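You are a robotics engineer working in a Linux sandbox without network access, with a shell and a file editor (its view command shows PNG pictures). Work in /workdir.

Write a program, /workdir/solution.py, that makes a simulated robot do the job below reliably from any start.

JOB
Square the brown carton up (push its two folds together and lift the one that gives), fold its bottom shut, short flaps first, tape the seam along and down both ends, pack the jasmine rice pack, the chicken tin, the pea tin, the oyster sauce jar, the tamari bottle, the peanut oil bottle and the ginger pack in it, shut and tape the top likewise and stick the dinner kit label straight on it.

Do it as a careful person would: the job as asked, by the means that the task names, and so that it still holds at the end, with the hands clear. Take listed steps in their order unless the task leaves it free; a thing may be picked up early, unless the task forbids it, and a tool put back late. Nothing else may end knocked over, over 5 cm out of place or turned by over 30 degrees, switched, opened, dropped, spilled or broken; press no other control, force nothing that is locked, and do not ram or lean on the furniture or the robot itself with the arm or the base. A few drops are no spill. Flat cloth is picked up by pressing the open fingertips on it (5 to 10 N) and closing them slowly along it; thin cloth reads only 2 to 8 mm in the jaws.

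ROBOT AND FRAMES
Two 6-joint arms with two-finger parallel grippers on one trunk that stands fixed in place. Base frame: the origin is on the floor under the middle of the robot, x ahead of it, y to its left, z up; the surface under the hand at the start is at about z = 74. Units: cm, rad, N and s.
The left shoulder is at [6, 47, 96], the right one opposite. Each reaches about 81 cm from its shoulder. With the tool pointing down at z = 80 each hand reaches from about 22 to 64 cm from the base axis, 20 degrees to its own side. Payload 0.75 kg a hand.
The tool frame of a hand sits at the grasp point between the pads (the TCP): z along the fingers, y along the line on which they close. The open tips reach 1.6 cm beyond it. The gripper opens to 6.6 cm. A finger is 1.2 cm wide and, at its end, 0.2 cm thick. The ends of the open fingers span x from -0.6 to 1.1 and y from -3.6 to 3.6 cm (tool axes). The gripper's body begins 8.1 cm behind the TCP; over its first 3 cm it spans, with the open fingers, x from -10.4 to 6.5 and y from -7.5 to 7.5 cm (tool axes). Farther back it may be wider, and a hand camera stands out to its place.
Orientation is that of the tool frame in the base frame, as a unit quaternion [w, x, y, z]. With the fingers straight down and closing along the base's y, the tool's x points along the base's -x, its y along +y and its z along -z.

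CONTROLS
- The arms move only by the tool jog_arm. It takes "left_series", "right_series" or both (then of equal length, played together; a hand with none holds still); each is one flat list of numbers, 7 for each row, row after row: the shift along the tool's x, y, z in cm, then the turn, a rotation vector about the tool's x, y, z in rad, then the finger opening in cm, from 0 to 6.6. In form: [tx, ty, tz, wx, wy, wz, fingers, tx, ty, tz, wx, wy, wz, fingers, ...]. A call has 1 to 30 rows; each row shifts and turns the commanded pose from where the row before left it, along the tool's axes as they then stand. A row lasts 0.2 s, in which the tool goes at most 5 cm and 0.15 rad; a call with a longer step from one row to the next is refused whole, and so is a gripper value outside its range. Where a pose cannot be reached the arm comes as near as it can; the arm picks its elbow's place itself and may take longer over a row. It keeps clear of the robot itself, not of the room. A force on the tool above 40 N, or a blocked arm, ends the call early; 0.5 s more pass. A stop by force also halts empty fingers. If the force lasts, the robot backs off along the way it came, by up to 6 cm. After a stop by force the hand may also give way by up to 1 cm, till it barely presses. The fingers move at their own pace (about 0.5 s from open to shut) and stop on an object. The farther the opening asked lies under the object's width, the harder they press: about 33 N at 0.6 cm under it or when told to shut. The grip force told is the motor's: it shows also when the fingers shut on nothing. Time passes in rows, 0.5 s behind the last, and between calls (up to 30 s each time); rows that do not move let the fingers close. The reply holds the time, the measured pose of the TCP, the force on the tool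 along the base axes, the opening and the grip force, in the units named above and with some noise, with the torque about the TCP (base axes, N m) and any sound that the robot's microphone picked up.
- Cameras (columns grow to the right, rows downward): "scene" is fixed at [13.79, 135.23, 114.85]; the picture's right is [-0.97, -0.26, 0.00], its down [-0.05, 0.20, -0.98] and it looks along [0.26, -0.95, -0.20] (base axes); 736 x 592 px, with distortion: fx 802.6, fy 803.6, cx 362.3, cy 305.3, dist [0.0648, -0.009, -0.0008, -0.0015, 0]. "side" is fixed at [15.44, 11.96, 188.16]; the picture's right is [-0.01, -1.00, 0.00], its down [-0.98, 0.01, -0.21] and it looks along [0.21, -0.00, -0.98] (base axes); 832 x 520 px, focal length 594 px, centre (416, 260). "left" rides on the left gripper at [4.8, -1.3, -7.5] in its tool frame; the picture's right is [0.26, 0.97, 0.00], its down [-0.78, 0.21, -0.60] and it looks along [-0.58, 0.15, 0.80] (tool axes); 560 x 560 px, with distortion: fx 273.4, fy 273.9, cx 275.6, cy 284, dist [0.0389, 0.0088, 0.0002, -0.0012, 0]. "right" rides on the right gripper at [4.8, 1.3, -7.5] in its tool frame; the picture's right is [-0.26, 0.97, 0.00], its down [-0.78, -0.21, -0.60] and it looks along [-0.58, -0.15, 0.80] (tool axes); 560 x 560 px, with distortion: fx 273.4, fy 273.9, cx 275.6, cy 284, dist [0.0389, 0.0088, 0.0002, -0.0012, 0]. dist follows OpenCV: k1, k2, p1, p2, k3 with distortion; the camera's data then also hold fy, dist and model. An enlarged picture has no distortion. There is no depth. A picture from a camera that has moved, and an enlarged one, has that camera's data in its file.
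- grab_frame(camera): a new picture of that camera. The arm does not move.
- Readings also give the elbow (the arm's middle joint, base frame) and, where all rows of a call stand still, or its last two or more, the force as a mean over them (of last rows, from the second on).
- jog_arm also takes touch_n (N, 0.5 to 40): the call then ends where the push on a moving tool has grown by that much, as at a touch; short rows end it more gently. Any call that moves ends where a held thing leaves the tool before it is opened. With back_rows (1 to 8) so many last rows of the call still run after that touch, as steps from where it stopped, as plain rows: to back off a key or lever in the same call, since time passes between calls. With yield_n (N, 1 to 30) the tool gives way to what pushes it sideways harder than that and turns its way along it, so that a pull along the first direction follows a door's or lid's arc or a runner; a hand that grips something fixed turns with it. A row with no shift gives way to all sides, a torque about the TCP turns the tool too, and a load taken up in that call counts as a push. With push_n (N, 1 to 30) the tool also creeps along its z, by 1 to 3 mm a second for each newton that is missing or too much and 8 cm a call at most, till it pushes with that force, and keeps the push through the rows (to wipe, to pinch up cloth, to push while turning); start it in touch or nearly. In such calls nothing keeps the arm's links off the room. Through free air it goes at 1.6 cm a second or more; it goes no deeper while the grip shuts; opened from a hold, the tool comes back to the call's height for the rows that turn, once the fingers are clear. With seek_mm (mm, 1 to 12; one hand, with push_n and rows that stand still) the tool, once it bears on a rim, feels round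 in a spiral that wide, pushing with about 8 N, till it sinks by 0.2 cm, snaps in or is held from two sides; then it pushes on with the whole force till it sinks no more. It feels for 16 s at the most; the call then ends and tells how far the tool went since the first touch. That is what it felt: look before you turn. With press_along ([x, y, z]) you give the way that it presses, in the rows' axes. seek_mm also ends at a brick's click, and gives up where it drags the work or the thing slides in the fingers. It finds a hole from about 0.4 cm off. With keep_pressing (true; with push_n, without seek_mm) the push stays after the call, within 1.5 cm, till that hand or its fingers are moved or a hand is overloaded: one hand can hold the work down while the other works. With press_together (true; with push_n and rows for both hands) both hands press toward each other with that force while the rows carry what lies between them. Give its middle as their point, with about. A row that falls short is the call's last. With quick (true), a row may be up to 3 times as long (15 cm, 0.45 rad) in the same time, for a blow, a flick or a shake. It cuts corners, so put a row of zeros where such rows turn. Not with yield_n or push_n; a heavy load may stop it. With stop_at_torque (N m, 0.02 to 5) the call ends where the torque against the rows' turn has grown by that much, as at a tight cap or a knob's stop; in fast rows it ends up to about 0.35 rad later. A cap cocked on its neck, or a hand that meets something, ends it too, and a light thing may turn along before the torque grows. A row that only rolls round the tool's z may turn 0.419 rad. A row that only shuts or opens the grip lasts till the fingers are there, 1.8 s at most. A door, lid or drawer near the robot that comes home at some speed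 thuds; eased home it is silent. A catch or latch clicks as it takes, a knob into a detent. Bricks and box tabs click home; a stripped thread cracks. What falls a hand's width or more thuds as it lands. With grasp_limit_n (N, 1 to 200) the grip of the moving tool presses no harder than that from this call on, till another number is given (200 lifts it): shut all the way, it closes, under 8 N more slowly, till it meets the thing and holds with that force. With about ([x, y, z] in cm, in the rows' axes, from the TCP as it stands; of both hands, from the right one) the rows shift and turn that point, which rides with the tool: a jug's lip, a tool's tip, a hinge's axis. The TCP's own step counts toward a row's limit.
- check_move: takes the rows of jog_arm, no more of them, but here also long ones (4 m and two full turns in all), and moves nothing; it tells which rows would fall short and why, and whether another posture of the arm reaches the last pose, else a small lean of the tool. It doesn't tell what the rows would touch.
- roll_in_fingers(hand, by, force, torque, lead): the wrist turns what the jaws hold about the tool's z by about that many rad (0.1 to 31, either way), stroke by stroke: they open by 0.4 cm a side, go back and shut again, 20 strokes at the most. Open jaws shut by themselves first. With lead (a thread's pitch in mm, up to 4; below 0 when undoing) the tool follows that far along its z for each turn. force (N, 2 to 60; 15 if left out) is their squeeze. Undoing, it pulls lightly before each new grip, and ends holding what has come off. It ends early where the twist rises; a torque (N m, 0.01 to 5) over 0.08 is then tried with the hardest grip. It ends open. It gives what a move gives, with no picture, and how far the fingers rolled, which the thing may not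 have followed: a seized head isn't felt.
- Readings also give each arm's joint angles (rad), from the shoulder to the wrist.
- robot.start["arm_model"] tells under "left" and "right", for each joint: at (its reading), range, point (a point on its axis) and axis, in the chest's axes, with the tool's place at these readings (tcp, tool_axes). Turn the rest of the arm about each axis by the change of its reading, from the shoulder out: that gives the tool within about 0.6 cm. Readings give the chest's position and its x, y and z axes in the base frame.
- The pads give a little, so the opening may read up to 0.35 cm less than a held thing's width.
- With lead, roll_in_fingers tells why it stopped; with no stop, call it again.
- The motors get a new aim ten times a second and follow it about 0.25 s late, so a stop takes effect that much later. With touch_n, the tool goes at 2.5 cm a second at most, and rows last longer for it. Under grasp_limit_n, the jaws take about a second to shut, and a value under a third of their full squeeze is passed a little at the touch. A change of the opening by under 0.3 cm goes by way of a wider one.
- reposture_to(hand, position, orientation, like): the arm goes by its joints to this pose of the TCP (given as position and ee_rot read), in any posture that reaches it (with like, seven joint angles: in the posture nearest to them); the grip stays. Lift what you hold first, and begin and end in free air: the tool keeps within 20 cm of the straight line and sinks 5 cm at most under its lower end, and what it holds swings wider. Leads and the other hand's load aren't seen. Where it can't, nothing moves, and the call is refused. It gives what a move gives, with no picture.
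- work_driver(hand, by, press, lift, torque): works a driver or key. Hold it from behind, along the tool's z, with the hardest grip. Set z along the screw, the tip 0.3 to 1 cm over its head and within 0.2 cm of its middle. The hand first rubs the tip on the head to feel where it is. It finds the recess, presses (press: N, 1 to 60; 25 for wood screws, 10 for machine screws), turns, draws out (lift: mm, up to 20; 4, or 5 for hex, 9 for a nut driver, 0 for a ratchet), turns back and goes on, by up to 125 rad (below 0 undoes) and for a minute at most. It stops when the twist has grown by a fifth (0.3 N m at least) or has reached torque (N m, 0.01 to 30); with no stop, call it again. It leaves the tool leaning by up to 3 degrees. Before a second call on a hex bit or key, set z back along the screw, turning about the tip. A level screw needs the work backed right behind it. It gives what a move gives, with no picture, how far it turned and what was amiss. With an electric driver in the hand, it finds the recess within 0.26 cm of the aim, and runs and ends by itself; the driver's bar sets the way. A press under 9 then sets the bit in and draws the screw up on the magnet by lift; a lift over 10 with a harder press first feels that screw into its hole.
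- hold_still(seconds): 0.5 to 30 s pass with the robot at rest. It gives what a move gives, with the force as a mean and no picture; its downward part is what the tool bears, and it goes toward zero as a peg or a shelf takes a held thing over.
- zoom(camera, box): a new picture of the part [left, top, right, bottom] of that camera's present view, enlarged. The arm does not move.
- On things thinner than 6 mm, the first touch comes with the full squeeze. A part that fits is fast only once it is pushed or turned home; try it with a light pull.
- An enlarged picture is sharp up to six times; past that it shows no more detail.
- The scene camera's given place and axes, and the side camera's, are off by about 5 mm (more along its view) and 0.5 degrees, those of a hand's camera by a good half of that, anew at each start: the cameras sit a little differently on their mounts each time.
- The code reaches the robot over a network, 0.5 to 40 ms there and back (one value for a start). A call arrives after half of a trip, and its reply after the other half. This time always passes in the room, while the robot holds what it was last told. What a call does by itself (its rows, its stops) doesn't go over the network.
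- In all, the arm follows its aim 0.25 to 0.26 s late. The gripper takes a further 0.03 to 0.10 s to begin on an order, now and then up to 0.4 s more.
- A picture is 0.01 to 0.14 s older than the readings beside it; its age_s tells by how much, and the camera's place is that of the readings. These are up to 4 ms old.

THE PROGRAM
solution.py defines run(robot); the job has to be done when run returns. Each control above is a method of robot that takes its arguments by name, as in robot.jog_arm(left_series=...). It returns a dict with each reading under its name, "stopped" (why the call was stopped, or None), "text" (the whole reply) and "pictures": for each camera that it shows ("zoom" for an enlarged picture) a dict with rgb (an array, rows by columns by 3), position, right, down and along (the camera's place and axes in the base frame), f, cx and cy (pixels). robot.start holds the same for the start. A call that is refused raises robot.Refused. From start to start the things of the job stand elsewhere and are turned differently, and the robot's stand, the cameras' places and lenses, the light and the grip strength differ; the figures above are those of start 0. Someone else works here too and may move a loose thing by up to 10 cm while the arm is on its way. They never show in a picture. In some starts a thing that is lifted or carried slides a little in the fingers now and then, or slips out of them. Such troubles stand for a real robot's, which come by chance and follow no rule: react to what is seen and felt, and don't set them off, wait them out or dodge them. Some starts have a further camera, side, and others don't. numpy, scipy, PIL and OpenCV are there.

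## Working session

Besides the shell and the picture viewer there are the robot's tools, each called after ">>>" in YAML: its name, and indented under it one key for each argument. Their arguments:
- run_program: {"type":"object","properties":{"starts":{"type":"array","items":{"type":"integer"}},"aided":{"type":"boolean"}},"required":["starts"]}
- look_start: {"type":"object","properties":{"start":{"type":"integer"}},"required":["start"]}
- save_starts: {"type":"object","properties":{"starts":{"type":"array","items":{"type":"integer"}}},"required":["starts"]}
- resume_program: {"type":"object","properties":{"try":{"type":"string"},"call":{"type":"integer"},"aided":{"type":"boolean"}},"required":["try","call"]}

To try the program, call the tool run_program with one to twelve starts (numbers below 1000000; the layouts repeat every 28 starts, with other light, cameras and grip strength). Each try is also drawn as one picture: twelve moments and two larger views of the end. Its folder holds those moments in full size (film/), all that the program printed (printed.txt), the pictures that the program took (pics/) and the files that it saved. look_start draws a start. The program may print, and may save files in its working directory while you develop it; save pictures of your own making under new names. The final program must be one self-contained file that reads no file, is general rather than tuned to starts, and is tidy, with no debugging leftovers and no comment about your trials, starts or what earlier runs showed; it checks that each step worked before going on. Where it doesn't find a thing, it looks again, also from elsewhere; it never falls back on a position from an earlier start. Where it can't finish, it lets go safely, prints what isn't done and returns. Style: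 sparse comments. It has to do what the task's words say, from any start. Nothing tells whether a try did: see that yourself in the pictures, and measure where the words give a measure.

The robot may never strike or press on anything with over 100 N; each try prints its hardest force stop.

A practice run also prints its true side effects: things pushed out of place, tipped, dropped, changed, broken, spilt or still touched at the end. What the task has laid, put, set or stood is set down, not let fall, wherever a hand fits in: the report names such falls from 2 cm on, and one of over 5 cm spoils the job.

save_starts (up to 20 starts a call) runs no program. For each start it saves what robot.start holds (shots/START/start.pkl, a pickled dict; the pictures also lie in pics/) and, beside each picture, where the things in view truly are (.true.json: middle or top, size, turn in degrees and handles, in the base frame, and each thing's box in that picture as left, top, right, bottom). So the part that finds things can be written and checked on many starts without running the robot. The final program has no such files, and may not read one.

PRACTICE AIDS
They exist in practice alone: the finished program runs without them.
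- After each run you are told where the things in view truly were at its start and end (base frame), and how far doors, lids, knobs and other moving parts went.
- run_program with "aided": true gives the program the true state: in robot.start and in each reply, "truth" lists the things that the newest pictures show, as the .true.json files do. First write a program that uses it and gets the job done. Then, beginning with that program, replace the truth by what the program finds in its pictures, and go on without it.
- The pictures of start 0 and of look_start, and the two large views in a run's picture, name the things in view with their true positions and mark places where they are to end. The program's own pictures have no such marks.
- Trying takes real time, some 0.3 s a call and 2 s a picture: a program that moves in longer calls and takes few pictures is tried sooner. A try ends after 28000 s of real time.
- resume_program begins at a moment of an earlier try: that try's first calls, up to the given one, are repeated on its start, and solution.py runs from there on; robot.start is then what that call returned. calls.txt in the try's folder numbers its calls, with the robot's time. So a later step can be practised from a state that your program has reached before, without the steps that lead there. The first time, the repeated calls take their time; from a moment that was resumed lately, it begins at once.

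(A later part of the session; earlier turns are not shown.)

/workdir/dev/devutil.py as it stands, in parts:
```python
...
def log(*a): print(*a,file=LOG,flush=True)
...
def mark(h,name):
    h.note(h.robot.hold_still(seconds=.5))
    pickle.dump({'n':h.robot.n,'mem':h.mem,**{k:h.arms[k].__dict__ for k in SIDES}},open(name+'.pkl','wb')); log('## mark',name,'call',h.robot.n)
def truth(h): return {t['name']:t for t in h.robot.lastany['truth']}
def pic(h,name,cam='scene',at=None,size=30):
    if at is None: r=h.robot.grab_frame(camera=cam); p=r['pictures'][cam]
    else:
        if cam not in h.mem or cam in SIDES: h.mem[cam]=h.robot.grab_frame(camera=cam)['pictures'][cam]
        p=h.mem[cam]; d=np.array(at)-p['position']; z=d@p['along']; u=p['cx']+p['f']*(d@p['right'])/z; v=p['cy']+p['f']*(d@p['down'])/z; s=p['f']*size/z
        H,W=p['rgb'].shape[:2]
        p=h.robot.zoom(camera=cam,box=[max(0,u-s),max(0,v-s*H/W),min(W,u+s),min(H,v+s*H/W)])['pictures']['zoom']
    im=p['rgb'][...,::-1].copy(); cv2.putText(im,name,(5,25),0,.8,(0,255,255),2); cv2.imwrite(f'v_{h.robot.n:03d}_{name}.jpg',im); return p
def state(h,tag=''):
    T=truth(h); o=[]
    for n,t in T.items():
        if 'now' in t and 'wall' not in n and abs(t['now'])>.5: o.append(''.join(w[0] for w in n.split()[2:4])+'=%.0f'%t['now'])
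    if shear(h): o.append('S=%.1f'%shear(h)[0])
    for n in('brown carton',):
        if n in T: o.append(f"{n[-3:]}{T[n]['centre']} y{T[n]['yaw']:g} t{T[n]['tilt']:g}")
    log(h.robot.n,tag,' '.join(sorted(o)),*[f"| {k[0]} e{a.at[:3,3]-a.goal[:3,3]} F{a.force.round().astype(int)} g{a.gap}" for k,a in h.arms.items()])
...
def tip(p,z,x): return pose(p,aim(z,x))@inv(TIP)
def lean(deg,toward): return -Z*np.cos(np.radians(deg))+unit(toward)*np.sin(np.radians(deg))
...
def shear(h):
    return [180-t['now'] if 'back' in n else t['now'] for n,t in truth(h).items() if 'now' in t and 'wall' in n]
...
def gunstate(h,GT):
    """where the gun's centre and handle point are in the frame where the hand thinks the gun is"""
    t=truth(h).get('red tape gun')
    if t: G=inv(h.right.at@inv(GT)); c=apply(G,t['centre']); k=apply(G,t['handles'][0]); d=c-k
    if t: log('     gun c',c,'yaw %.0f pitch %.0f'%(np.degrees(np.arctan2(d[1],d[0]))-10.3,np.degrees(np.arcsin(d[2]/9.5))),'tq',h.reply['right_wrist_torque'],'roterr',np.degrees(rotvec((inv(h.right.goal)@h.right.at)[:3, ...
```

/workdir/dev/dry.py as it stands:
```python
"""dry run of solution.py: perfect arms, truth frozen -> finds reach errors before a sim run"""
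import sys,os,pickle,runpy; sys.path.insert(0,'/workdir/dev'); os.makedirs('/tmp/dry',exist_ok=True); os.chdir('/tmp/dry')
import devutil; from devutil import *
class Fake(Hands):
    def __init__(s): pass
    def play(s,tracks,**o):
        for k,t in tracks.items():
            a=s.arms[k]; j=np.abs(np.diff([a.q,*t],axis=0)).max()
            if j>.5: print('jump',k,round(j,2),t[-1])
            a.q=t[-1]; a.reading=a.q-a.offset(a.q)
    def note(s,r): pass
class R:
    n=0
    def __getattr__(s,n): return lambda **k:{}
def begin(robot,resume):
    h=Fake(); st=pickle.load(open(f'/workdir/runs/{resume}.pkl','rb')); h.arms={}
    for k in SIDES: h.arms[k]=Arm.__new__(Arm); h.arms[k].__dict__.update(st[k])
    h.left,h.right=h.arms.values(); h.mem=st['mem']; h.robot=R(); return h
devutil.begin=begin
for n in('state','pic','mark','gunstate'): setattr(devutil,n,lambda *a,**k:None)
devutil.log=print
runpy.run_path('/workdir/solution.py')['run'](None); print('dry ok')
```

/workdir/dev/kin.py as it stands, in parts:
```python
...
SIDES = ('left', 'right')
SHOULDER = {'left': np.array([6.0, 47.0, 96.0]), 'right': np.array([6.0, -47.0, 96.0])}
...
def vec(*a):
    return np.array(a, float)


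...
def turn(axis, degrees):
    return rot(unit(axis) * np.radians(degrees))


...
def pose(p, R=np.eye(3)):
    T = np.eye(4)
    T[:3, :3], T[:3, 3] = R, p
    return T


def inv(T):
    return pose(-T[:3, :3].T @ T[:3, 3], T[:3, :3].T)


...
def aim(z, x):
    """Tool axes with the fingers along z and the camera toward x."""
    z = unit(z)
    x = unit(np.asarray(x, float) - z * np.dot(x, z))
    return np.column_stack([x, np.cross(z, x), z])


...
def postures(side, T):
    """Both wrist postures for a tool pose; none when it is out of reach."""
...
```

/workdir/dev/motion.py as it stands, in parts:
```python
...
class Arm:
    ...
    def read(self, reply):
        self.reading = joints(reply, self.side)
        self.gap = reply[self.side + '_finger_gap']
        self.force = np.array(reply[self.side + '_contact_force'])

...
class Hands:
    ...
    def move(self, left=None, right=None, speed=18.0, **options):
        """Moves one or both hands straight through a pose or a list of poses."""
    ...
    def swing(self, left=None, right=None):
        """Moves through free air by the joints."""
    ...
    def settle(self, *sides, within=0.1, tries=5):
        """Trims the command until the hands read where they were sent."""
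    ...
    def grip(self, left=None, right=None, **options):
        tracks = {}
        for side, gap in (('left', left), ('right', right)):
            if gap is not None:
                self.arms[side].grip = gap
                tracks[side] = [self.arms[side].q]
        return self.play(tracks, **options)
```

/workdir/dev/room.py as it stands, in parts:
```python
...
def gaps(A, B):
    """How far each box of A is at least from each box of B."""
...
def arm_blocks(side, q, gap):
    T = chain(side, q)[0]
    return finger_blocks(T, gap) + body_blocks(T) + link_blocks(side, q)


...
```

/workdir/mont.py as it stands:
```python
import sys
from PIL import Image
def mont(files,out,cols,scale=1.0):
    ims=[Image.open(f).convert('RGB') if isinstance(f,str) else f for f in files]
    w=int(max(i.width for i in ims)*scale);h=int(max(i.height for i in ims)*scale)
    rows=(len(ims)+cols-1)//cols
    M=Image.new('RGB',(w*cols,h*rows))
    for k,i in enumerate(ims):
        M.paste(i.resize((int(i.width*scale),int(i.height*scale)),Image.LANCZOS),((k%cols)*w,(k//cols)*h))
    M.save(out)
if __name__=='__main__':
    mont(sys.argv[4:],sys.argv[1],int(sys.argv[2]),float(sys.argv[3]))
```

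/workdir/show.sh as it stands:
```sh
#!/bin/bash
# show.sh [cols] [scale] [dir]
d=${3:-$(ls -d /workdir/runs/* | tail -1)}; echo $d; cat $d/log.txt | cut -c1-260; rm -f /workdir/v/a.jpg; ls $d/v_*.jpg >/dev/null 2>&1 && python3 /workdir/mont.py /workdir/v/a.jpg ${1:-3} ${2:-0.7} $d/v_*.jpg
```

>>> resume_program:
  try: "033_start26"
  call: 91
  aided: true

```text
start 26: the program ran to its end; ended at 257 s after 30 calls; force stops 0; side effects: kit carton back bottom is still touched; kit carton front bottom is still touched; picture: runs/035_start26/film.png
truly, at the start (base frame, cm): brown carton middle [44.7, 8.0, 74.2], turned -90.0 degrees; jasmine rice pack middle [31.3, 38.6, 78.4], turned 162.0 degrees; brown carton inside top [39.7, 8.0, 82.3], turned -90.0 degrees; chicken tin middle [53.1, 30.5, 77.0], turned 168.0 degrees; pea tin middle [63.1, 13.4, 77.7], turned 106.0 degrees; oyster sauce jar middle [35.6, 47.8, 77.3], turned -118.0 degrees; tamari bottle middle [61.1, 44.0, 78.5], turned 158.0 degrees; peanut oil bottle middle [52.9, 22.9, 78.0], turned 94.0 degrees; ginger pack middle [38.9, 40.2, 77.0], turned 29.0 degrees; dinner kit label middle [66.7, -31.0, 81.5], turned -90.0 degrees; brown carton back bottom flap middle [35.1, -8.0, 75.1], turned to 0.0 degrees (shut 90.0, open 0.0); brown carton front bottom flap middle [35.1, 8.0, 74.2], turned to 0.0 degrees (shut 90.0, open 0.0); brown carton left bottom flap middle [35.5, 11.0, 74.8], turned to 0.0 degrees (shut 90.0, open 0.0); brown carton back wall middle [44.7, -8.0, 75.1], turned to 178.0 degrees (shut 90.0, open 0.0); brown carton left wall middle [44.7, 11.0, 74.8], turned to 2.0 degrees (shut 90.0, open 0.0); brown carton back top flap middle [54.3, -8.0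, 75.1], turned to 0.0 degrees (shut 90.0, open 0.0)
truly, at the end (base frame, cm): brown carton middle [35.0, -2.5, 87.6], turned -152.0 degrees; jasmine rice pack middle [31.3, 38.6, 78.4], turned 162.0 degrees; brown carton inside top [38.8, -9.8, 92.6], turned -152.0 degrees; chicken tin middle [53.1, 30.5, 77.0], turned 168.0 degrees; pea tin middle [63.1, 13.4, 77.7], turned 106.0 degrees; oyster sauce jar middle [35.6, 47.8, 77.3], turned -118.0 degrees; tamari bottle middle [61.1, 44.0, 78.5], turned 158.0 degrees; peanut oil bottle middle [52.9, 22.9, 78.0], turned 94.0 degrees; ginger pack middle [38.9, 40.2, 77.0], turned 29.0 degrees; dinner kit label middle [66.7, -31.0, 81.5], turned -90.0 degrees; brown carton front bottom flap middle [35.1, -2.6, 97.3], turned to 2.0 degrees (shut 90.0, open 0.0); brown carton back bottom flap middle [40.1, -13.7, 93.4], turned to 86.7 degrees (shut 90.0, open 0.0); brown carton left bottom flap middle [44.7, -6.5, 92.9], turned to 89.4 degrees (shut 90.0, open 0.0); brown carton back wall middle [42.0, -17.3, 87.6], turned to 92.4 degrees (shut 90.0, open 0.0); brown carton right bottom flap middle [32.3, -13.4, 92.5], turned to 94.7 degrees (shut 90.0, open 0.0); brown carton left wall middle [48.4, -4.7, 87.6], turned to 87.6 degrees (shut 90.0, open 0.0)
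truly, parts that move: brown carton back bottom flap turns from 90 (shut) to 0 (open) degrees: 0 at the start, -1.3 to 86.7 on the way, 86.7 at the end; brown carton front bottom flap turns from 90 (shut) to 0 (open) degrees: 0 at the start, -1.3 to 2.3 on the way, 2 at the end; brown carton left bottom flap turns from 90 (shut) to 0 (open) degrees: 0 at the start, 0 to 143.4 on the way, 89.4 at the end; brown carton back wall turns from 90 (shut) to 0 (open) degrees: 178 at the start, 90.4 to 178 on the way, 92.4 at the end; brown carton left wall turns from 90 (shut) to 0 (open) degrees: 2 at the start, 2 to 89.7 on the way, 87.6 at the end; brown carton back top flap turns from 90 (shut) to 0 (open) degrees: 0 at the start, 0 to 0 on the way, 0 at the end; brown carton right bottom flap turns from 90 (shut) to 0 (open) degrees: 115.5 at the start, 94.7 to 115.5 on the way, 94.7 at the end; brown carton right wall turns from 90 (shut) to 0 (open) degrees: 87.3 at the start, 87.3 to 89.7 on the way, 87.6 at the end
```

```bash
cd /workdir; ./show.sh 2 0.7 | cut -c1-170
```

```text
/workdir/runs/035_start26
95  S=88.2 bb=-1 rb=95 ton[42.7, 7.5, 87.7] y-178 t90 | l e[ 0.3  0.1 -0.5] F[ 6 -8  2] g0.25 | r e[-0.  -0.1 -0.3] F[1 0 2] g0.25
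96  S=89.7 bb=-1 rb=95 ton[42.7, 7.8, 87.6] y-180 t90 | l e[ 0.3 -0.1 -0.5] F[  9 -14   3] g0.25 | r e[-0.  -0.1 -0.3] F[-1  0  2] g0.25
100  S=87.6 bb=-1 fb=-1 rb=95 ton[38.6, 2.6, 88.0] y180 t91 | l e[ 0.1 -0.1 -0.1] F[ 2 -3  4] g0.23 | r e[-0.1 -0.2 -0.5] F[12  4  2] g6.61
## mark held call 101
103  S=88.9 lb=142 lt=-1 rb=95 ton[38.7, 2.7, 87.7] y-180 t90 | l e[ 0.2 -0.  -0.3] F[-2  2 -2] g0.26 | r e[-0.4  0.3  0.6] F[-14 -12   2] g0.01
104  S=89.2 lb=143 lt=-1 rb=95 ton[38.7, 2.7, 87.7] y-179 t90 | l e[ 0.3  0.  -0.5] F[-2  5 -1] g0.26 | r e[-0.2  0.4  0.6] F[-7 -5  2] g0.01
   -- call 105 {'the left wrist leant on something, up to 8 N': ''}
105 rest S=89.3 bb=-1 lb=87 rb=95 ton[38.2, 2.2, 87.7] y180 t90 | l e[-0.3 -0.4 -0.4] F[-3  3 -1] g0.23 | r e[ 0.9 -0.2 -4.6] F[26 22 -4] g0.01
   -- call 107 {'the left wrist leant on something, up to 7 N': ''}
## mark short call 107
   -- call 108 {'the left wrist leant on something, up to 7 N': ''}
110  S=87.8 bb=81 fb=2 lb=89 rb=95 ton[38.7, 3.1, 87.7] y-178 t90 | l e[ 0.3  0.1 -0.4] F[0 3 0] g0.29 | r e[0.3 0.  0.7] F[ 2 -1  9] g0.01
116  S=87.6 bb=87 fb=2 lb=89 rb=95 ton[38.7, 2.0, 88.3] y-178 t92 | l e[-0.3 -0.2 -0.4] F[ 2 -1  4] g0.02 | r e[0.2 0.3 0.3] F[9 9 3] g0.01
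## mark one call 117
118  S=87.6 bb=87 fb=2 lb=89 rb=95 ton[35.0, -2.5, 87.6] y-152 t90 | l e[ 0.1 -0.1  0. ] F[1 0 5] g0.02 | r e[ 0.6 -0.3  0.3] F[10  4  2] g0.01
## mark long call 121
```

View /workdir/v/a.jpg

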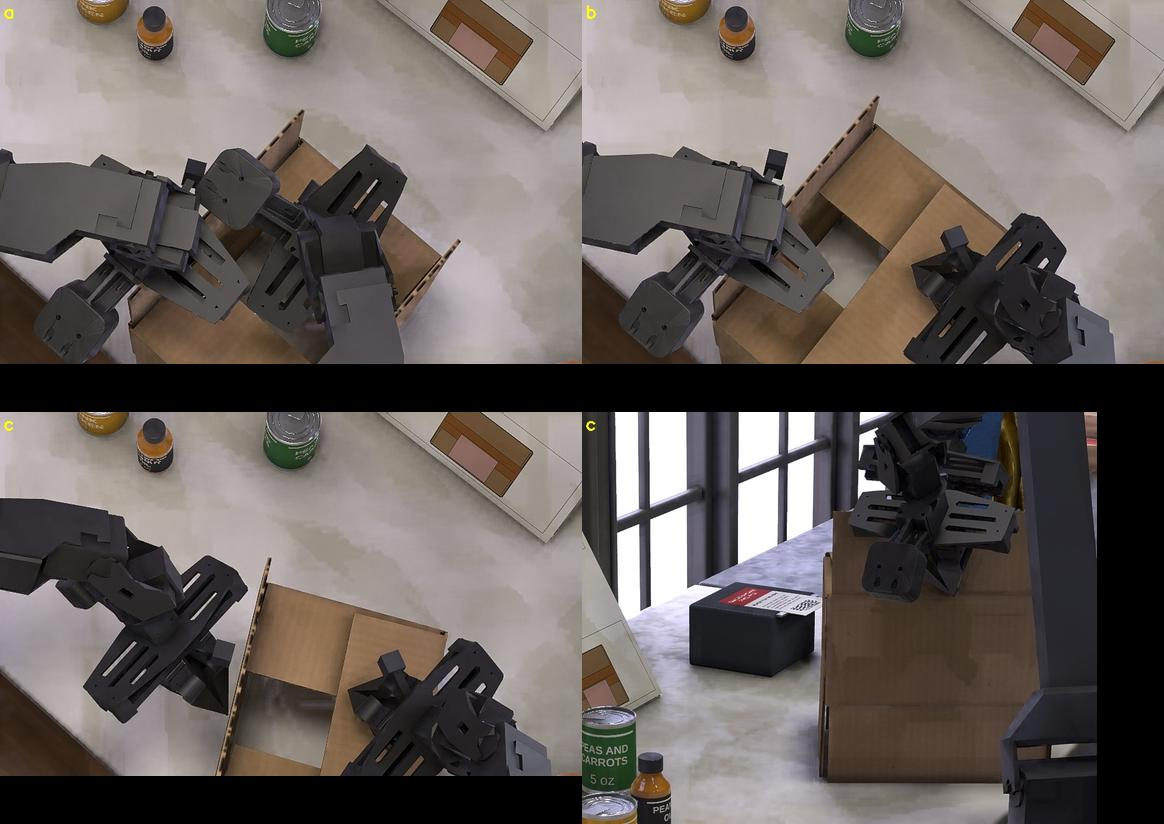

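```bash
cd /workdir
python3 - <<'E'
s=open('dev/dry.py').read()
s=s.replace("import devutil;","from room import *\nimport devutil;").replace("        for k,t in tracks.items():","""        n=len(next(iter(tracks.values()))); g=min(gaps(*[arm_blocks(k,tracks[k][i] if k in tracks else s.arms[k].q,s.arms[k].grip) for k in SIDES]).min() for i in range(n))
        if g<2: print('hands near',round(g,1),'line',[f.lineno for f in traceback.extract_stack() if 'solution' in f.filename])
        for k,t in tracks.items():""")
open('dev/dry.py','w').write(s)
E
cat > solution.py <<'E'
import sys; sys.path.insert(0,'/workdir/dev')
from devutil import *
def run(robot):
    h=begin(robot,'035_start26/short'); C=vec(38.6,-5.5,93.2)
    h.move(right=pose([2,-10,0])@h.right.goal); h.grip(left=4); h.move(pose([0,0,5])@h.left.goal)
    def L(s,a,r=6,off=.5):
        b=np.radians(a); return tip(C+[0,s*(8.2-r*np.sin(b)+off*np.cos(b)),r*np.cos(b)+off*np.sin(b)],lean(40,-s*Y),-s*Y)
    h.left.grip=h.right.grip=6.6
    h.swing(*[pose([0,2*s,6])@L(s,0) for s in(1,-1)]); h.move(*[pose([0,2*s,0])@L(s,0) for s in(1,-1)])
    h.move(*[[L(s,a,6-a/90) for a in range(0,93,13)] for s in(1,-1)],speed=6); state(h); pic(h,'a','side',[40,-5,95],25); mark(h,'long')
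    H=tip(C+[-7,0,.3],lean(40,X-Y),X-Y)
    h.move([pose([0,2,7])@L(1,90,5),pose([0,2.5,7])@H,pose([0,1.5,3])@H,H],speed=10); state(h)
    G=pose([46.1,-33.6,76.9],turn(Z,10)); G0=pose([-5,-1.7,0.5],aim(-Z,-X))
    h.right.grip=4.5; h.move(right=pose([0,-15,8])@h.right.goal); state(h)
    h.swing(right=pose([0,0,22])@G@G0); h.move(right=G@G0,speed=10); h.settle('right',within=.2); h.grip(right=0); h.move(right=pose([0,0,25])@G@G0,speed=10)
    GT=inv(pose([-1.2,.4,-3.65],turn(Y,43.5)))@G0; gunstate(h,GT); mark(h,'gun')
    def P(x,z,a): return pose(C+[x,0,z],np.column_stack([-Z,X,-Y])@turn(Z,a))@pose([-14.1,5,0])@GT
    h.swing(right=pose([0,-14,0])@P(15,-2,0)); h.move(right=P(15,-4,0)); h.settle('right',within=.3); state(h); gunstate(h,GT); pic(h,'b','scene',[48,-5,98],16); mark(h,'wall')
    h.move(right=P(12,-4,0),speed=4); state(h); h.move(right=[P(12,0,0),P(11.7,.9,0),P(11,1.1,0)],speed=3); state(h); pic(h,'c','scene',[48,-5,95],10)
    h.move(right=P(5,1.1,10),speed=3); state(h); pic(h,'d','side',[46,-5,95],12); pic(h,'e','right')
E
python3 dev/dry.py 2>&1 | tail -8
```

```text
  File "/workdir/solution.py", line 12, in run
    h.move([pose([0,2,7])@L(1,90,5),pose([0,2.5,7])@H,pose([0,1.5,3])@H,H],speed=10); state(h)
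    ~~~~~~^^^^^^^^^^^^^^^^^^^^^^^^^^^^^^^^^^^^^^^^^^^^^^^^^^^^^^^^^^^^^^^^^^^^^^^^^^
  File "/workdir/dev/motion.py", line 114, in move
    q = self.arms[side].solve(blend(way[k], way[k + 1], s - k), q)
  File "/workdir/dev/motion.py", line 53, in solve
    raise Trouble(f'the {self.side} hand cannot reach {T[:3, 3].round()}')
motion.Trouble: the left hand cannot reach [ 33.  -1. 102.]
```

```bash
cd /workdir; sed -i 's/lean(40,X-Y),X-Y)/lean(40,X-Y),Y-X)/; s/h.move(\[pose(\[0,2,7\])@L(1,90,5),pose(\[0,2.5,7\])@H,/h.move(pose([-3,12,9])@L(1,90,5)); h.swing(pose([0,12,9])@H); h.move(right=pose([5,0,0])@h.right.goal); h.move([pose([0,2.5,7])@H,/' solution.py; python3 dev/dry.py 2>&1 | tail -8
```

```text
  File "/workdir/solution.py", line 18, in run
    h.swing(right=pose([0,-14,0])@P(15,-2,0)); h.move(right=P(15,-4,0)); h.settle('right',within=.3); state(h); gunstate(h,GT); pic(h,'b','scene',[48,-5,98],16); mark(h,'wall')
                                               ~~~~~~^^^^^^^^^^^^^^^^^^
  File "/workdir/dev/motion.py", line 114, in move
    q = self.arms[side].solve(blend(way[k], way[k + 1], s - k), q)
  File "/workdir/dev/motion.py", line 53, in solve
    raise Trouble(f'the {self.side} hand cannot reach {T[:3, 3].round()}')
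motion.Trouble: the right hand cannot reach [ 57. -13. 110.]
```

```bash
cd /workdir; sed -i 's/P(15,-2,0)/P(13.8,-4,3)/; s/P(15,-4,0)/P(13.8,-4,3)/; s/P(12,-4,0)/P(12,-4,3)/; s/P(12,0,0),P(11.7,.9,0),P(11,1.1,0)/P(12,0,8),P(11.7,.9,12),P(11,1.1,15)/; s/P(5,1.1,10)/P(5,1.1,15)/' solution.py; python3 dev/dry.py 2>&1 | tail -8
```

```text
  File "/workdir/solution.py", line 18, in run
    h.swing(right=pose([0,-14,0])@P(13.8,-4,3)); h.move(right=P(13.8,-4,3)); h.settle('right',within=.3); state(h); gunstate(h,GT); pic(h,'b','scene',[48,-5,98],16); mark(h,'wall')
                                                 ~~~~~~^^^^^^^^^^^^^^^^^^^^
  File "/workdir/dev/motion.py", line 114, in move
    q = self.arms[side].solve(blend(way[k], way[k + 1], s - k), q)
  File "/workdir/dev/motion.py", line 53, in solve
    raise Trouble(f'the {self.side} hand cannot reach {T[:3, 3].round()}')
motion.Trouble: the right hand cannot reach [ 54.  -6. 109.]
```

```bash
cd /workdir/dev; python3 - <<'E'
from room import *
np.set_printoptions(precision=2,suppress=True)
C=vec(38.6,-5.5,93.2);G0=pose([-5,-1.7,0.5],aim(-Z,-X));GT=inv(pose([-1.2,.4,-3.65],turn(Y,43.5)))@G0
def P(x,z,a): return pose(C+[x,0,z],np.column_stack([-Z,X,-Y])@turn(Z,a))@pose([-14.1,5,0])@GT
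for a in((13.8,-4,0),(13.8,-4,7),(12,0,8),(11,1,15),(0,1,15),(-11,1,30),(-12,-4,60),(-12,-4,90)):
    T=P(*a); print(a,T[:3,3],T[:3,2],np.linalg.norm(T[:3,3]-20*T[:3,2]-SHOULDER['right']),postures('right',T))
E
```

```text
(13.8, -4, 0) [ 55.3   -5.89 108.91] [ 0.    0.73 -0.69] 62.04654370024049 []
(13.8, -4, 7) [ 52.88  -5.89 109.12] [ 0.08  0.73 -0.68] 58.887279770699756 [array([0.53, 0.67, 0.67, 0.65, 1.3 , 2.04]), array([ 0.53,  0.67,  0.67, -2.49, -1.3 , -1.11])]
(12, 0, 8) [ 50.73  -5.89 113.12] [ 0.1   0.73 -0.68] 59.04566871189836 [array([0.56, 0.6 , 0.65, 0.62, 1.34, 2.1 ]), array([ 0.56,  0.6 ,  0.65, -2.52, -1.34, -1.04])]
(11, 1, 15) [ 47.3   -5.89 113.99] [ 0.18  0.73 -0.66] 55.771933846101966 [array([0.61, 0.38, 1.  , 0.57, 1.13, 1.99]), array([ 0.61,  0.38,  1.  , -2.57, -1.13, -1.15])]
(0, 1, 15) [ 36.3   -5.89 113.99] [ 0.18  0.73 -0.66] 49.00325856471733 [array([0.78, 0.06, 1.45, 0.51, 0.93, 2.08]), array([ 0.78,  0.06,  1.45, -2.63, -0.93, -1.06])]
(-11, 1, 30) [ 20.25  -5.89 112.72] [ 0.34  0.73 -0.6 ] 39.77822110499954 [array([ 1.3 , -0.27,  1.9 , -0.25,  0.6 ,  2.78]), array([ 1.3 , -0.27,  1.9 ,  2.89, -0.6 , -0.36])]
(-12, -4, 60) [ 10.98  -5.89 101.57] [ 0.6   0.73 -0.34] 30.178163053856 [array([ 1.83, -0.08,  2.29, -1.64,  0.87, -2.19]), array([ 1.83, -0.08,  2.29,  1.5 , -0.87,  0.95])]
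(-12, -4, 90) [ 6.89 -5.89 92.1 ] [ 0.69  0.73 -0.  ] 29.808731308647953 [array([ 2.02,  0.47,  2.31, -1.91,  1.44, -1.92]), array([ 2.02,  0.47,  2.31,  1.23, -1.44,  1.23])]
```

```bash
cd /workdir; sed -i 's/,-4,3)/,-4,6)/g' solution.py; python3 dev/dry.py 2>&1 | tail -8
```

```text
hands near 0.9 line [5]
dry ok
```

>>> resume_program:
  try: "035_start26"
  call: 107
  aided: true

```text
start 26: the program ran to its end; ended at 288 s after 35 calls; force stops 0; side effects: kit carton front bottom is still touched; kit gun is still touched; picture: runs/036_start26/film.png
truly, at the start (base frame, cm): brown carton middle [44.7, 8.0, 74.2], turned -90.0 degrees; jasmine rice pack middle [31.3, 38.6, 78.4], turned 162.0 degrees; brown carton inside top [39.7, 8.0, 82.3], turned -90.0 degrees; chicken tin middle [53.1, 30.5, 77.0], turned 168.0 degrees; pea tin middle [63.1, 13.4, 77.7], turned 106.0 degrees; oyster sauce jar middle [35.6, 47.8, 77.3], turned -118.0 degrees; tamari bottle middle [61.1, 44.0, 78.5], turned 158.0 degrees; peanut oil bottle middle [52.9, 22.9, 78.0], turned 94.0 degrees; ginger pack middle [38.9, 40.2, 77.0], turned 29.0 degrees; dinner kit label middle [66.7, -31.0, 81.5], turned -90.0 degrees; brown carton back bottom flap middle [35.1, -8.0, 75.1], turned to 0.0 degrees (shut 90.0, open 0.0); brown carton front bottom flap middle [35.1, 8.0, 74.2], turned to 0.0 degrees (shut 90.0, open 0.0); brown carton left bottom flap middle [35.5, 11.0, 74.8], turned to 0.0 degrees (shut 90.0, open 0.0); brown carton back wall middle [44.7, -8.0, 75.1], turned to 178.0 degrees (shut 90.0, open 0.0); brown carton left wall middle [44.7, 11.0, 74.8], turned to 2.0 degrees (shut 90.0, open 0.0); brown carton back top flap middle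 [54.3, -8.0, 75.1], turned to 0.0 degrees (shut 90.0, open 0.0)
truly, at the end (base frame, cm): brown carton middle [35.7, 5.9, 87.6], turned -133.0 degrees; jasmine rice pack middle [31.3, 38.6, 78.4], turned 162.0 degrees; brown carton inside top [41.6, 0.3, 92.6], turned -133.0 degrees; chicken tin middle [53.1, 30.5, 77.0], turned 168.0 degrees; pea tin middle [63.1, 13.4, 77.7], turned 106.0 degrees; oyster sauce jar middle [35.6, 47.8, 77.3], turned -118.0 degrees; tamari bottle middle [61.1, 44.0, 78.5], turned 158.0 degrees; peanut oil bottle middle [52.9, 22.9, 78.0], turned 94.0 degrees; ginger pack middle [38.9, 40.2, 77.0], turned 29.0 degrees; dinner kit label middle [66.7, -31.0, 81.5], turned -90.0 degrees; brown carton right bottom flap middle [36.6, -5.3, 92.5], turned to 94.6 degrees (shut 90.0, open 0.0); red tape gun middle [45.6, -7.4, 108.0], turned -40.0 degrees; brown carton right wall middle [33.7, -8.1, 87.6], turned to 87.6 degrees (shut 90.0, open 0.0); brown carton front bottom flap middle [38.6, 3.1, 93.6], turned to 85.1 degrees (shut 90.0, open 0.0); brown carton back bottom flap middle [44.9, -3.7, 95.9], turned to 49.3 degrees (shut 90.0, open 0.0); brown carton right top flap middle [33.7, -8.1, 78.4], turned to 0.3 degrees (shut 90.0, open 0.0)
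truly, parts that move: brown carton back bottom flap turns from 90 (shut) to 0 (open) degrees: 0 at the start, -1.3 to 85.9 on the way, 49.3 at the end; brown carton front bottom flap turns from 90 (shut) to 0 (open) degrees: 0 at the start, -1.3 to 85.1 on the way, 85.1 at the end; brown carton left bottom flap turns from 90 (shut) to 0 (open) degrees: 0 at the start, 0 to 143.4 on the way, 89.5 at the end; brown carton back wall turns from 90 (shut) to 0 (open) degrees: 178 at the start, 87.7 to 178 on the way, 87.9 at the end; brown carton left wall turns from 90 (shut) to 0 (open) degrees: 2 at the start, 2 to 92.3 on the way, 92.3 at the end; brown carton back top flap turns from 90 (shut) to 0 (open) degrees: 0 at the start, 0 to 0 on the way, 0 at the end; brown carton right bottom flap turns from 90 (shut) to 0 (open) degrees: 115.5 at the start, 94.6 to 115.5 on the way, 94.6 at the end; brown carton right wall turns from 90 (shut) to 0 (open) degrees: 87.3 at the start, 87.3 to 92.3 on the way, 87.6 at the end
```

```bash
cd /workdir; ./show.sh 3 0.65 | cut -c1-170
```

```text
/workdir/runs/036_start26
   -- call 108 {'the left wrist leant on something, up to 7 N': ''}
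114  S=87.8 bb=82 fb=77 lb=89 rb=95 ton[38.7, 2.4, 87.6] y179 t90 | l e[ 0.3 -0.3  1.1] F[ 4 -3 11] g6.59 | r e[0.2 0.1 0.6] F[5 3 9] g6.55
## mark long call 116
120  S=91.7 bb=82 fb=85 lb=90 rb=95 ton[41.5, 2.6, 87.6] y-176 t90 | l e[ 0.1 -0.1  0.7] F[-5 13  4] g6.6 | r e[0.2 0.  0.4] F[-9 -7  3] g6.6
121  S=92.3 bb=49 fb=84 rb=95 ton[41.6, 2.4, 87.6] y-175 t90 | l e[ 0.2 -0.3  0.7] F[-3 11  4] g6.6 | r e[-0.3  0.2 -0.9] F[ 3  2 -3] g4.5
     gun c [ 0.2 -0.5 -0.3] yaw -0 pitch 0 tq [-0.09, 0.09, 0.05] roterr [ 0.7  1.5 -0.3]
## mark gun call 127
134  S=87.6 bb=49 fb=84 rb=95 ton[36.2, 5.8, 87.6] y-136 t90 | l e[-0.  -0.6  0.7] F[-1  4  4] g6.6 | r e[ 0.   0.2 -0.5] F[10  5 -2] g2.17
     gun c [ 0.1 -0.6  0.2] yaw 1 pitch 0 tq [0.0, -0.15, -0.05] roterr [ 0.4 -0.   0.4]
## mark wall call 136
137  S=87.6 bb=49 fb=85 rb=95 ton[36.0, 5.8, 87.6] y-135 t90 | l e[-0.  -0.6  0.7] F[-2  4  5] g6.59 | r e[ 0.5 -0.3 -0.9] F[22  9  3] g2.17
138  S=87.6 bb=49 fb=85 rb=95 ton[35.7, 5.9, 87.6] y-133 t90 | l e[ 0.  -0.6  0.7] F[-2  3  5] g6.59 | r e[ 0.8 -0.3 -1.7] F[19 10  3] g2.17
140  S=87.6 bb=49 fb=85 rb=95 ton[35.7, 5.9, 87.6] y-133 t90 | l e[ 0.  -0.6  0.7] F[-2  4  5] g6.6 | r e[ 1.  -0.4 -1.4] F[16  7  2] g2.24
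```

View /workdir/v/a.jpg

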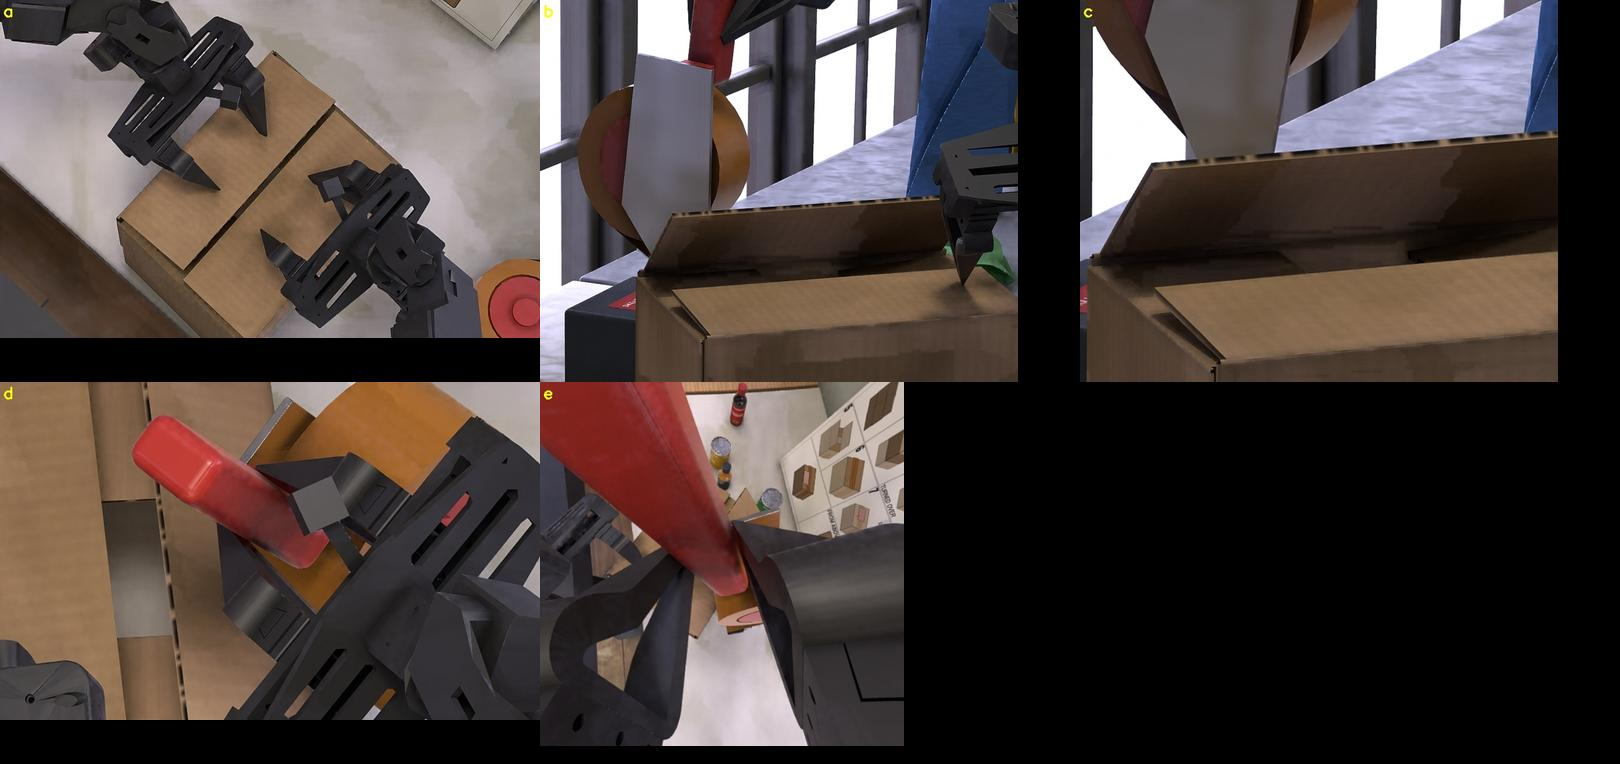

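```bash
cd /workdir; cat >> dev/devutil.py <<'E'
def kframe(h,z=93.2):
    """standing carton: origin over its middle, x along the seam (away from the robot)"""
    t=truth(h)['brown carton']; R=turn(Z,t['yaw']+180); s=np.radians((shear(h) or [90])[0]); c=np.array(t['centre'])+R@[0,-8.2,0]-R@X*8.2*np.cos(s)*0
    return pose([c[0],c[1],z],R)
E
sed -i 's/^devutil.log=print/devutil.log=print; devutil.kframe=lambda h,z=93.2:pose([38.6,-5.5,z])/' dev/dry.py
cat > solution.py <<'E'
import sys; sys.path.insert(0,'/workdir/dev')
from devutil import *
def run(robot):
    h=begin(robot,'036_start26/long')
    h.move([pose([0,0,4])@h.left.goal,pose([-3,12,9])@h.left.goal]); h.move(right=pose([-1,-2,0])@h.right.goal,speed=4); K=kframe(h)
    H=K@tip([-6,0,-.5],lean(40,X-Y),Y-X)
    h.swing(pose([0,12,9])@H); h.move([pose([0,2.5,8])@H,pose([0,1.5,4])@H,H],speed=10); state(h)
    G=pose([46.1,-33.6,76.9],turn(Z,10)); G0=pose([-5,-1.7,0.5],aim(-Z,-X))
    h.move(right=[pose([0,0,4])@h.right.goal,pose([0,-15,8])@h.right.goal]); state(h); h.right.grip=4.5; mark(h,'held')
    h.swing(right=pose([0,0,22])@G@G0); h.move(right=G@G0,speed=10); h.settle('right',within=.2); h.grip(right=0); h.move(right=pose([0,0,25])@G@G0,speed=10)
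    GT=inv(pose([-1.2,.4,-3.65],turn(Y,43.5)))@G0; gunstate(h,GT); mark(h,'gun'); K=kframe(h); log(K)
    def P(x,z,a): return K@pose([x,0,z],np.column_stack([-Z,X,-Y])@turn(Z,a))@pose([-14.1,5.5,0])@GT
    h.swing(right=pose([0,-14,0])@P(13.8,-4,6)); h.move(right=P(13.8,-4,6)); h.settle('right',within=.3); state(h); gunstate(h,GT); pic(h,'b','scene',[48,-5,98],16); mark(h,'wall')
    h.move(right=P(11.6,-4,6),speed=4); state(h); h.move(right=[P(11.6,0,8),P(11.5,1.2,12),P(11,1.3,15)],speed=3); state(h); pic(h,'c','scene',[48,-5,95],10)
    h.move(right=P(5,1.1,15),speed=3); state(h); pic(h,'d','side',[46,-5,95],12); pic(h,'e','scene',[48,-5,95],10); pic(h,'f','left'); mark(h,'top')
E
python3 dev/dry.py 2>&1 | tail -8
```

```text
[[ 1.   0.   0.  38.6]
 [ 0.   1.   0.  -5.5]
 [ 0.   0.   1.  93.2]
 [ 0.   0.   0.   1. ]]
dry ok
```

>>> resume_program:
  try: "036_start26"
  call: 116
  aided: true

```text
start 26: the program ran to its end; ended at 287 s after 25 calls; force stops 0; side effects: kit carton front bottom is still touched; kit gun is still touched; picture: runs/037_start26/film.png
truly, at the start (base frame, cm): brown carton middle [44.7, 8.0, 74.2], turned -90.0 degrees; jasmine rice pack middle [31.3, 38.6, 78.4], turned 162.0 degrees; brown carton inside top [39.7, 8.0, 82.3], turned -90.0 degrees; chicken tin middle [53.1, 30.5, 77.0], turned 168.0 degrees; pea tin middle [63.1, 13.4, 77.7], turned 106.0 degrees; oyster sauce jar middle [35.6, 47.8, 77.3], turned -118.0 degrees; tamari bottle middle [61.1, 44.0, 78.5], turned 158.0 degrees; peanut oil bottle middle [52.9, 22.9, 78.0], turned 94.0 degrees; ginger pack middle [38.9, 40.2, 77.0], turned 29.0 degrees; dinner kit label middle [66.7, -31.0, 81.5], turned -90.0 degrees; brown carton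 back bottom flap middle [35.1, -8.0, 75.1], turned to 0.0 degrees (shut 90.0, open 0.0); brown carton front bottom flap middle [35.1, 8.0, 74.2], turned to 0.0 degrees (shut 90.0, open 0.0); brown carton left bottom flap middle [35.5, 11.0, 74.8], turned to 0.0 degrees (shut 90.0, open 0.0); brown carton back wall middle [44.7, -8.0, 75.1], turned to 178.0 degrees (shut 90.0, open 0.0); brown carton left wall middle [44.7, 11.0, 74.8], turned to 2.0 degrees (shut 90.0, open 0.0); brown carton back top flap middle [54.3, -8.0, 75.1], turned to 0.0 degrees (shut 90.0, open 0.0)
truly, at the end (base frame, cm): brown carton middle [36.3, -0.6, 87.6], turned -178.0 degrees; jasmine rice pack middle [31.3, 38.6, 78.4], turned 162.0 degrees; brown carton inside top [36.6, -8.8, 92.6], turned -178.0 degrees; chicken tin middle [53.1, 30.5, 77.0], turned 168.0 degrees; pea tin middle [63.1, 13.4, 77.7], turned 106.0 degrees; oyster sauce jar middle [35.6, 47.8, 77.3], turned -118.0 degrees; tamari bottle middle [61.1, 44.0, 78.5], turned 158.0 degrees; peanut oil bottle middle [52.9, 22.9, 78.0], turned 94.0 degrees; ginger pack middle [38.9, 40.2, 77.0], turned 29.0 degrees; dinner kit label middle [66.7, -31.0, 81.5], turned -90.0 degrees; brown carton right bottom flap middle [29.4, -9.0, 92.5], turned to 94.6 degrees (shut 90.0, open 0.0); brown carton front bottom flap middle [36.4, -4.6, 93.2], turned to 90.3 degrees (shut 90.0, open 0.0); brown carton back bottom flap middle [36.5, -12.9, 93.2], turned to 89.2 degrees (shut 90.0, open 0.0); red tape gun middle [45.3, -8.3, 109.4], turned -1.0 degrees; brown carton right wall middle [25.3, -9.1, 87.6], turned to 89.4 degrees (shut 90.0, open 0.0); brown carton back wall middle [36.6, -16.9, 87.6], turned to 90.6 degrees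 (shut 90.0, open 0.0)
truly, parts that move: brown carton back bottom flap turns from 90 (shut) to 0 (open) degrees: 0 at the start, -1.2 to 89.2 on the way, 89.2 at the end; brown carton front bottom flap turns from 90 (shut) to 0 (open) degrees: 0 at the start, -0.1 to 90.3 on the way, 90.3 at the end; brown carton left bottom flap turns from 90 (shut) to 0 (open) degrees: 0 at the start, 0 to 90 on the way, 90 at the end; brown carton back wall turns from 90 (shut) to 0 (open) degrees: 178 at the start, 90.6 to 178 on the way, 90.6 at the end; brown carton left wall turns from 90 (shut) to 0 (open) degrees: 2 at the start, 2 to 89.3 on the way, 87.6 at the end; brown carton back top flap turns from 90 (shut) to 0 (open) degrees: 0 at the start, 0 to 0 on the way, 0 at the end; brown carton right bottom flap turns from 90 (shut) to 0 (open) degrees: 94.7 at the start, 94.6 to 94.7 on the way, 94.6 at the end; brown carton right wall turns from 90 (shut) to 0 (open) degrees: 89.3 at the start, 87.6 to 89.4 on the way, 89.4 at the end
```

```bash
cd /workdir; ./show.sh 3 0.65 | cut -c1-170
```

```text
/workdir/runs/037_start26
120  S=87.6 bb=88 fb=88 lb=90 rb=95 ton[37.0, -0.1, 87.6] y-178 t90 | l e[ 0.  -0.2  1.2] F[-4 11  9] g6.59 | r e[ 0.2 -0.1  0.1] F[6 4 1] g6.55
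121  S=87.6 bb=88 fb=88 lb=90 rb=95 ton[37.0, -0.2, 87.6] y-178 t90 | l e[-0.  -0.3  1.2] F[-4  9  8] g6.59 | r e[ 0.   0.1 -0.3] F[9 3 0] g6.55
## mark held call 122
     gun c [ 0.2 -0.5 -0.6] yaw -0 pitch -1 tq [-0.16, 0.01, -0.01] roterr [ 0.9  1.4 -0.3]
## mark gun call 127
[[ 1.  -0.   0.  37.4]
 [ 0.   1.   0.  -8.5]
 [ 0.   0.   1.  93.2]
 [ 0.   0.   0.   1. ]]
131  S=87.6 bb=88 fb=89 rb=95 ton[37.1, -0.3, 87.6] y-178 t90 | l e[-0.  -0.5  1.1] F[-2  6  8] g6.6 | r e[ 0.1  0.1 -0.2] F[ 1  0 -1] g2.15
     gun c [ 0.1 -0.7 -0.3] yaw 1 pitch -2 tq [-0.2, 0.22, 0.14] roterr [-0.1 -0.3  0.1]
## mark wall call 133
134  S=87.6 bb=88 fb=89 rb=95 ton[37.1, -0.3, 87.6] y-178 t90 | l e[ 0.  -0.5  1.1] F[-2  4  9] g6.6 | r e[ 0.5 -0.  -1.4] F[20 10  1] g2.2
135  S=87.6 bb=88 fb=89 rb=95 ton[37.1, -0.3, 87.6] y-178 t90 | l e[ 0.  -0.5  1.1] F[-2  4  8] g6.6 | r e[ 0.7 -0.  -1.6] F[18  9  2] g2.2
   -- call 137 {'heard': 'rip, rip'}
137  S=89.4 bb=89 fb=90 lb=90 rb=95 ton[36.3, -0.6, 87.6] y-178 t90 | l e[-0.3 -0.6  1.1] F[-2  2  8] g6.54 | r e[ 1.  -0.3 -0.4] F[15  6  4] g2.46
## mark top call 141
```

View /workdir/v/a.jpg

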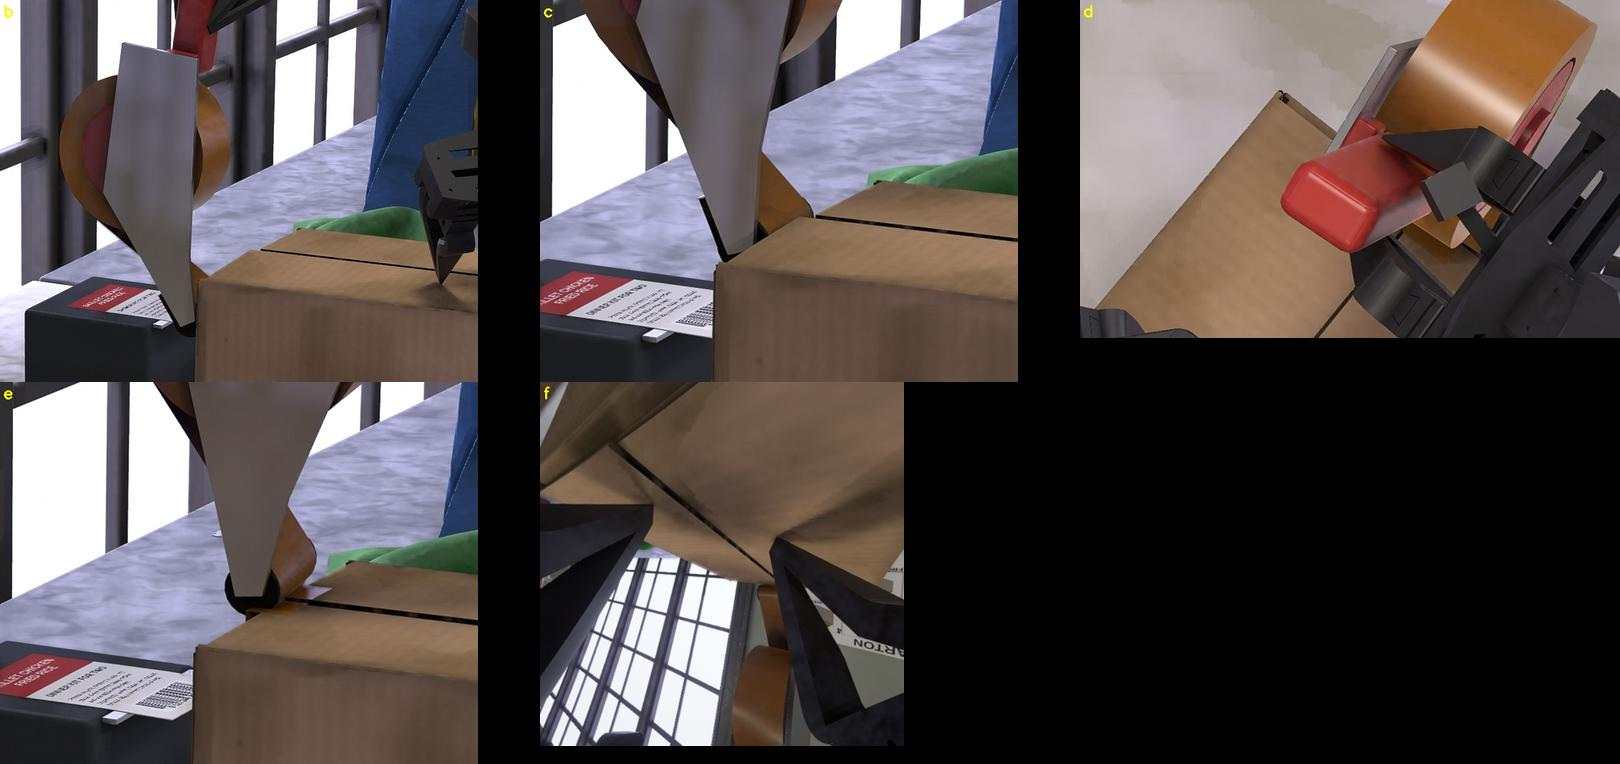

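```bash
cd /workdir
cat > solution.py <<'E'
import sys; sys.path.insert(0,'/workdir/dev')
from devutil import *
def run(robot):
    h=begin(robot,'037_start26/top'); K=kframe(h); log([n for n in truth(h) if 'carton' not in n])
    G0=pose([-5,-1.7,0.5],aim(-Z,-X)); GT=inv(pose([-1.2,.4,-3.65],turn(Y,43.5)))@G0; gunstate(h,GT)
    def P(x,z,a): return K@pose([x,0,z],np.column_stack([-Z,X,-Y])@turn(Z,a))@pose([-14.1,5.5,0])@GT
    pic(h,'a','scene',[47,-8.7,96],6)
    h.move(right=P(1,1.1,0),speed=3); state(h); gunstate(h,GT)
    h.move(right=P(-3,1.1,0),speed=3); state(h); gunstate(h,GT); pic(h,'b','scene',[42,-8.7,96],10); mark(h,'mid')
    h.move([pose([0,0,3])@h.left.goal,pose([0,12,5])@h.left.goal]); state(h)
    H=K@tip([6,5.5,-.7],lean(45,-Y),Y); h.swing(pose([0,5,3])@H); h.move([pose([0,0,3])@H,H],speed=6); state(h); mark(h,'side')
    for x in(-7,-11,-14):
        h.move(right=P(x,1.1,0),speed=3); state(h); gunstate(h,GT)
    pic(h,'c','scene',[36,-8.7,96],15); mark(h,'end')
E
python3 dev/dry.py 2>&1 | tail -8
```

```text
    ~~~~~~~~~~~~~~~~~~~~~~~~~~~~~~~~~~~~~~~~~~~~~^^^^^^
  File "/workdir/solution.py", line 4, in run
    h=begin(robot,'037_start26/top'); K=kframe(h); log([n for n in truth(h) if 'carton' not in n])
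                                                                   ~~~~~^^^
  File "/workdir/dev/devutil.py", line 34, in truth
    def truth(h): return {t['name']:t for t in h.robot.lastany['truth']}
                                               ~~~~~~~~~~~~~~~^^^^^^^^^
TypeError: 'function' object is not subscriptable
```

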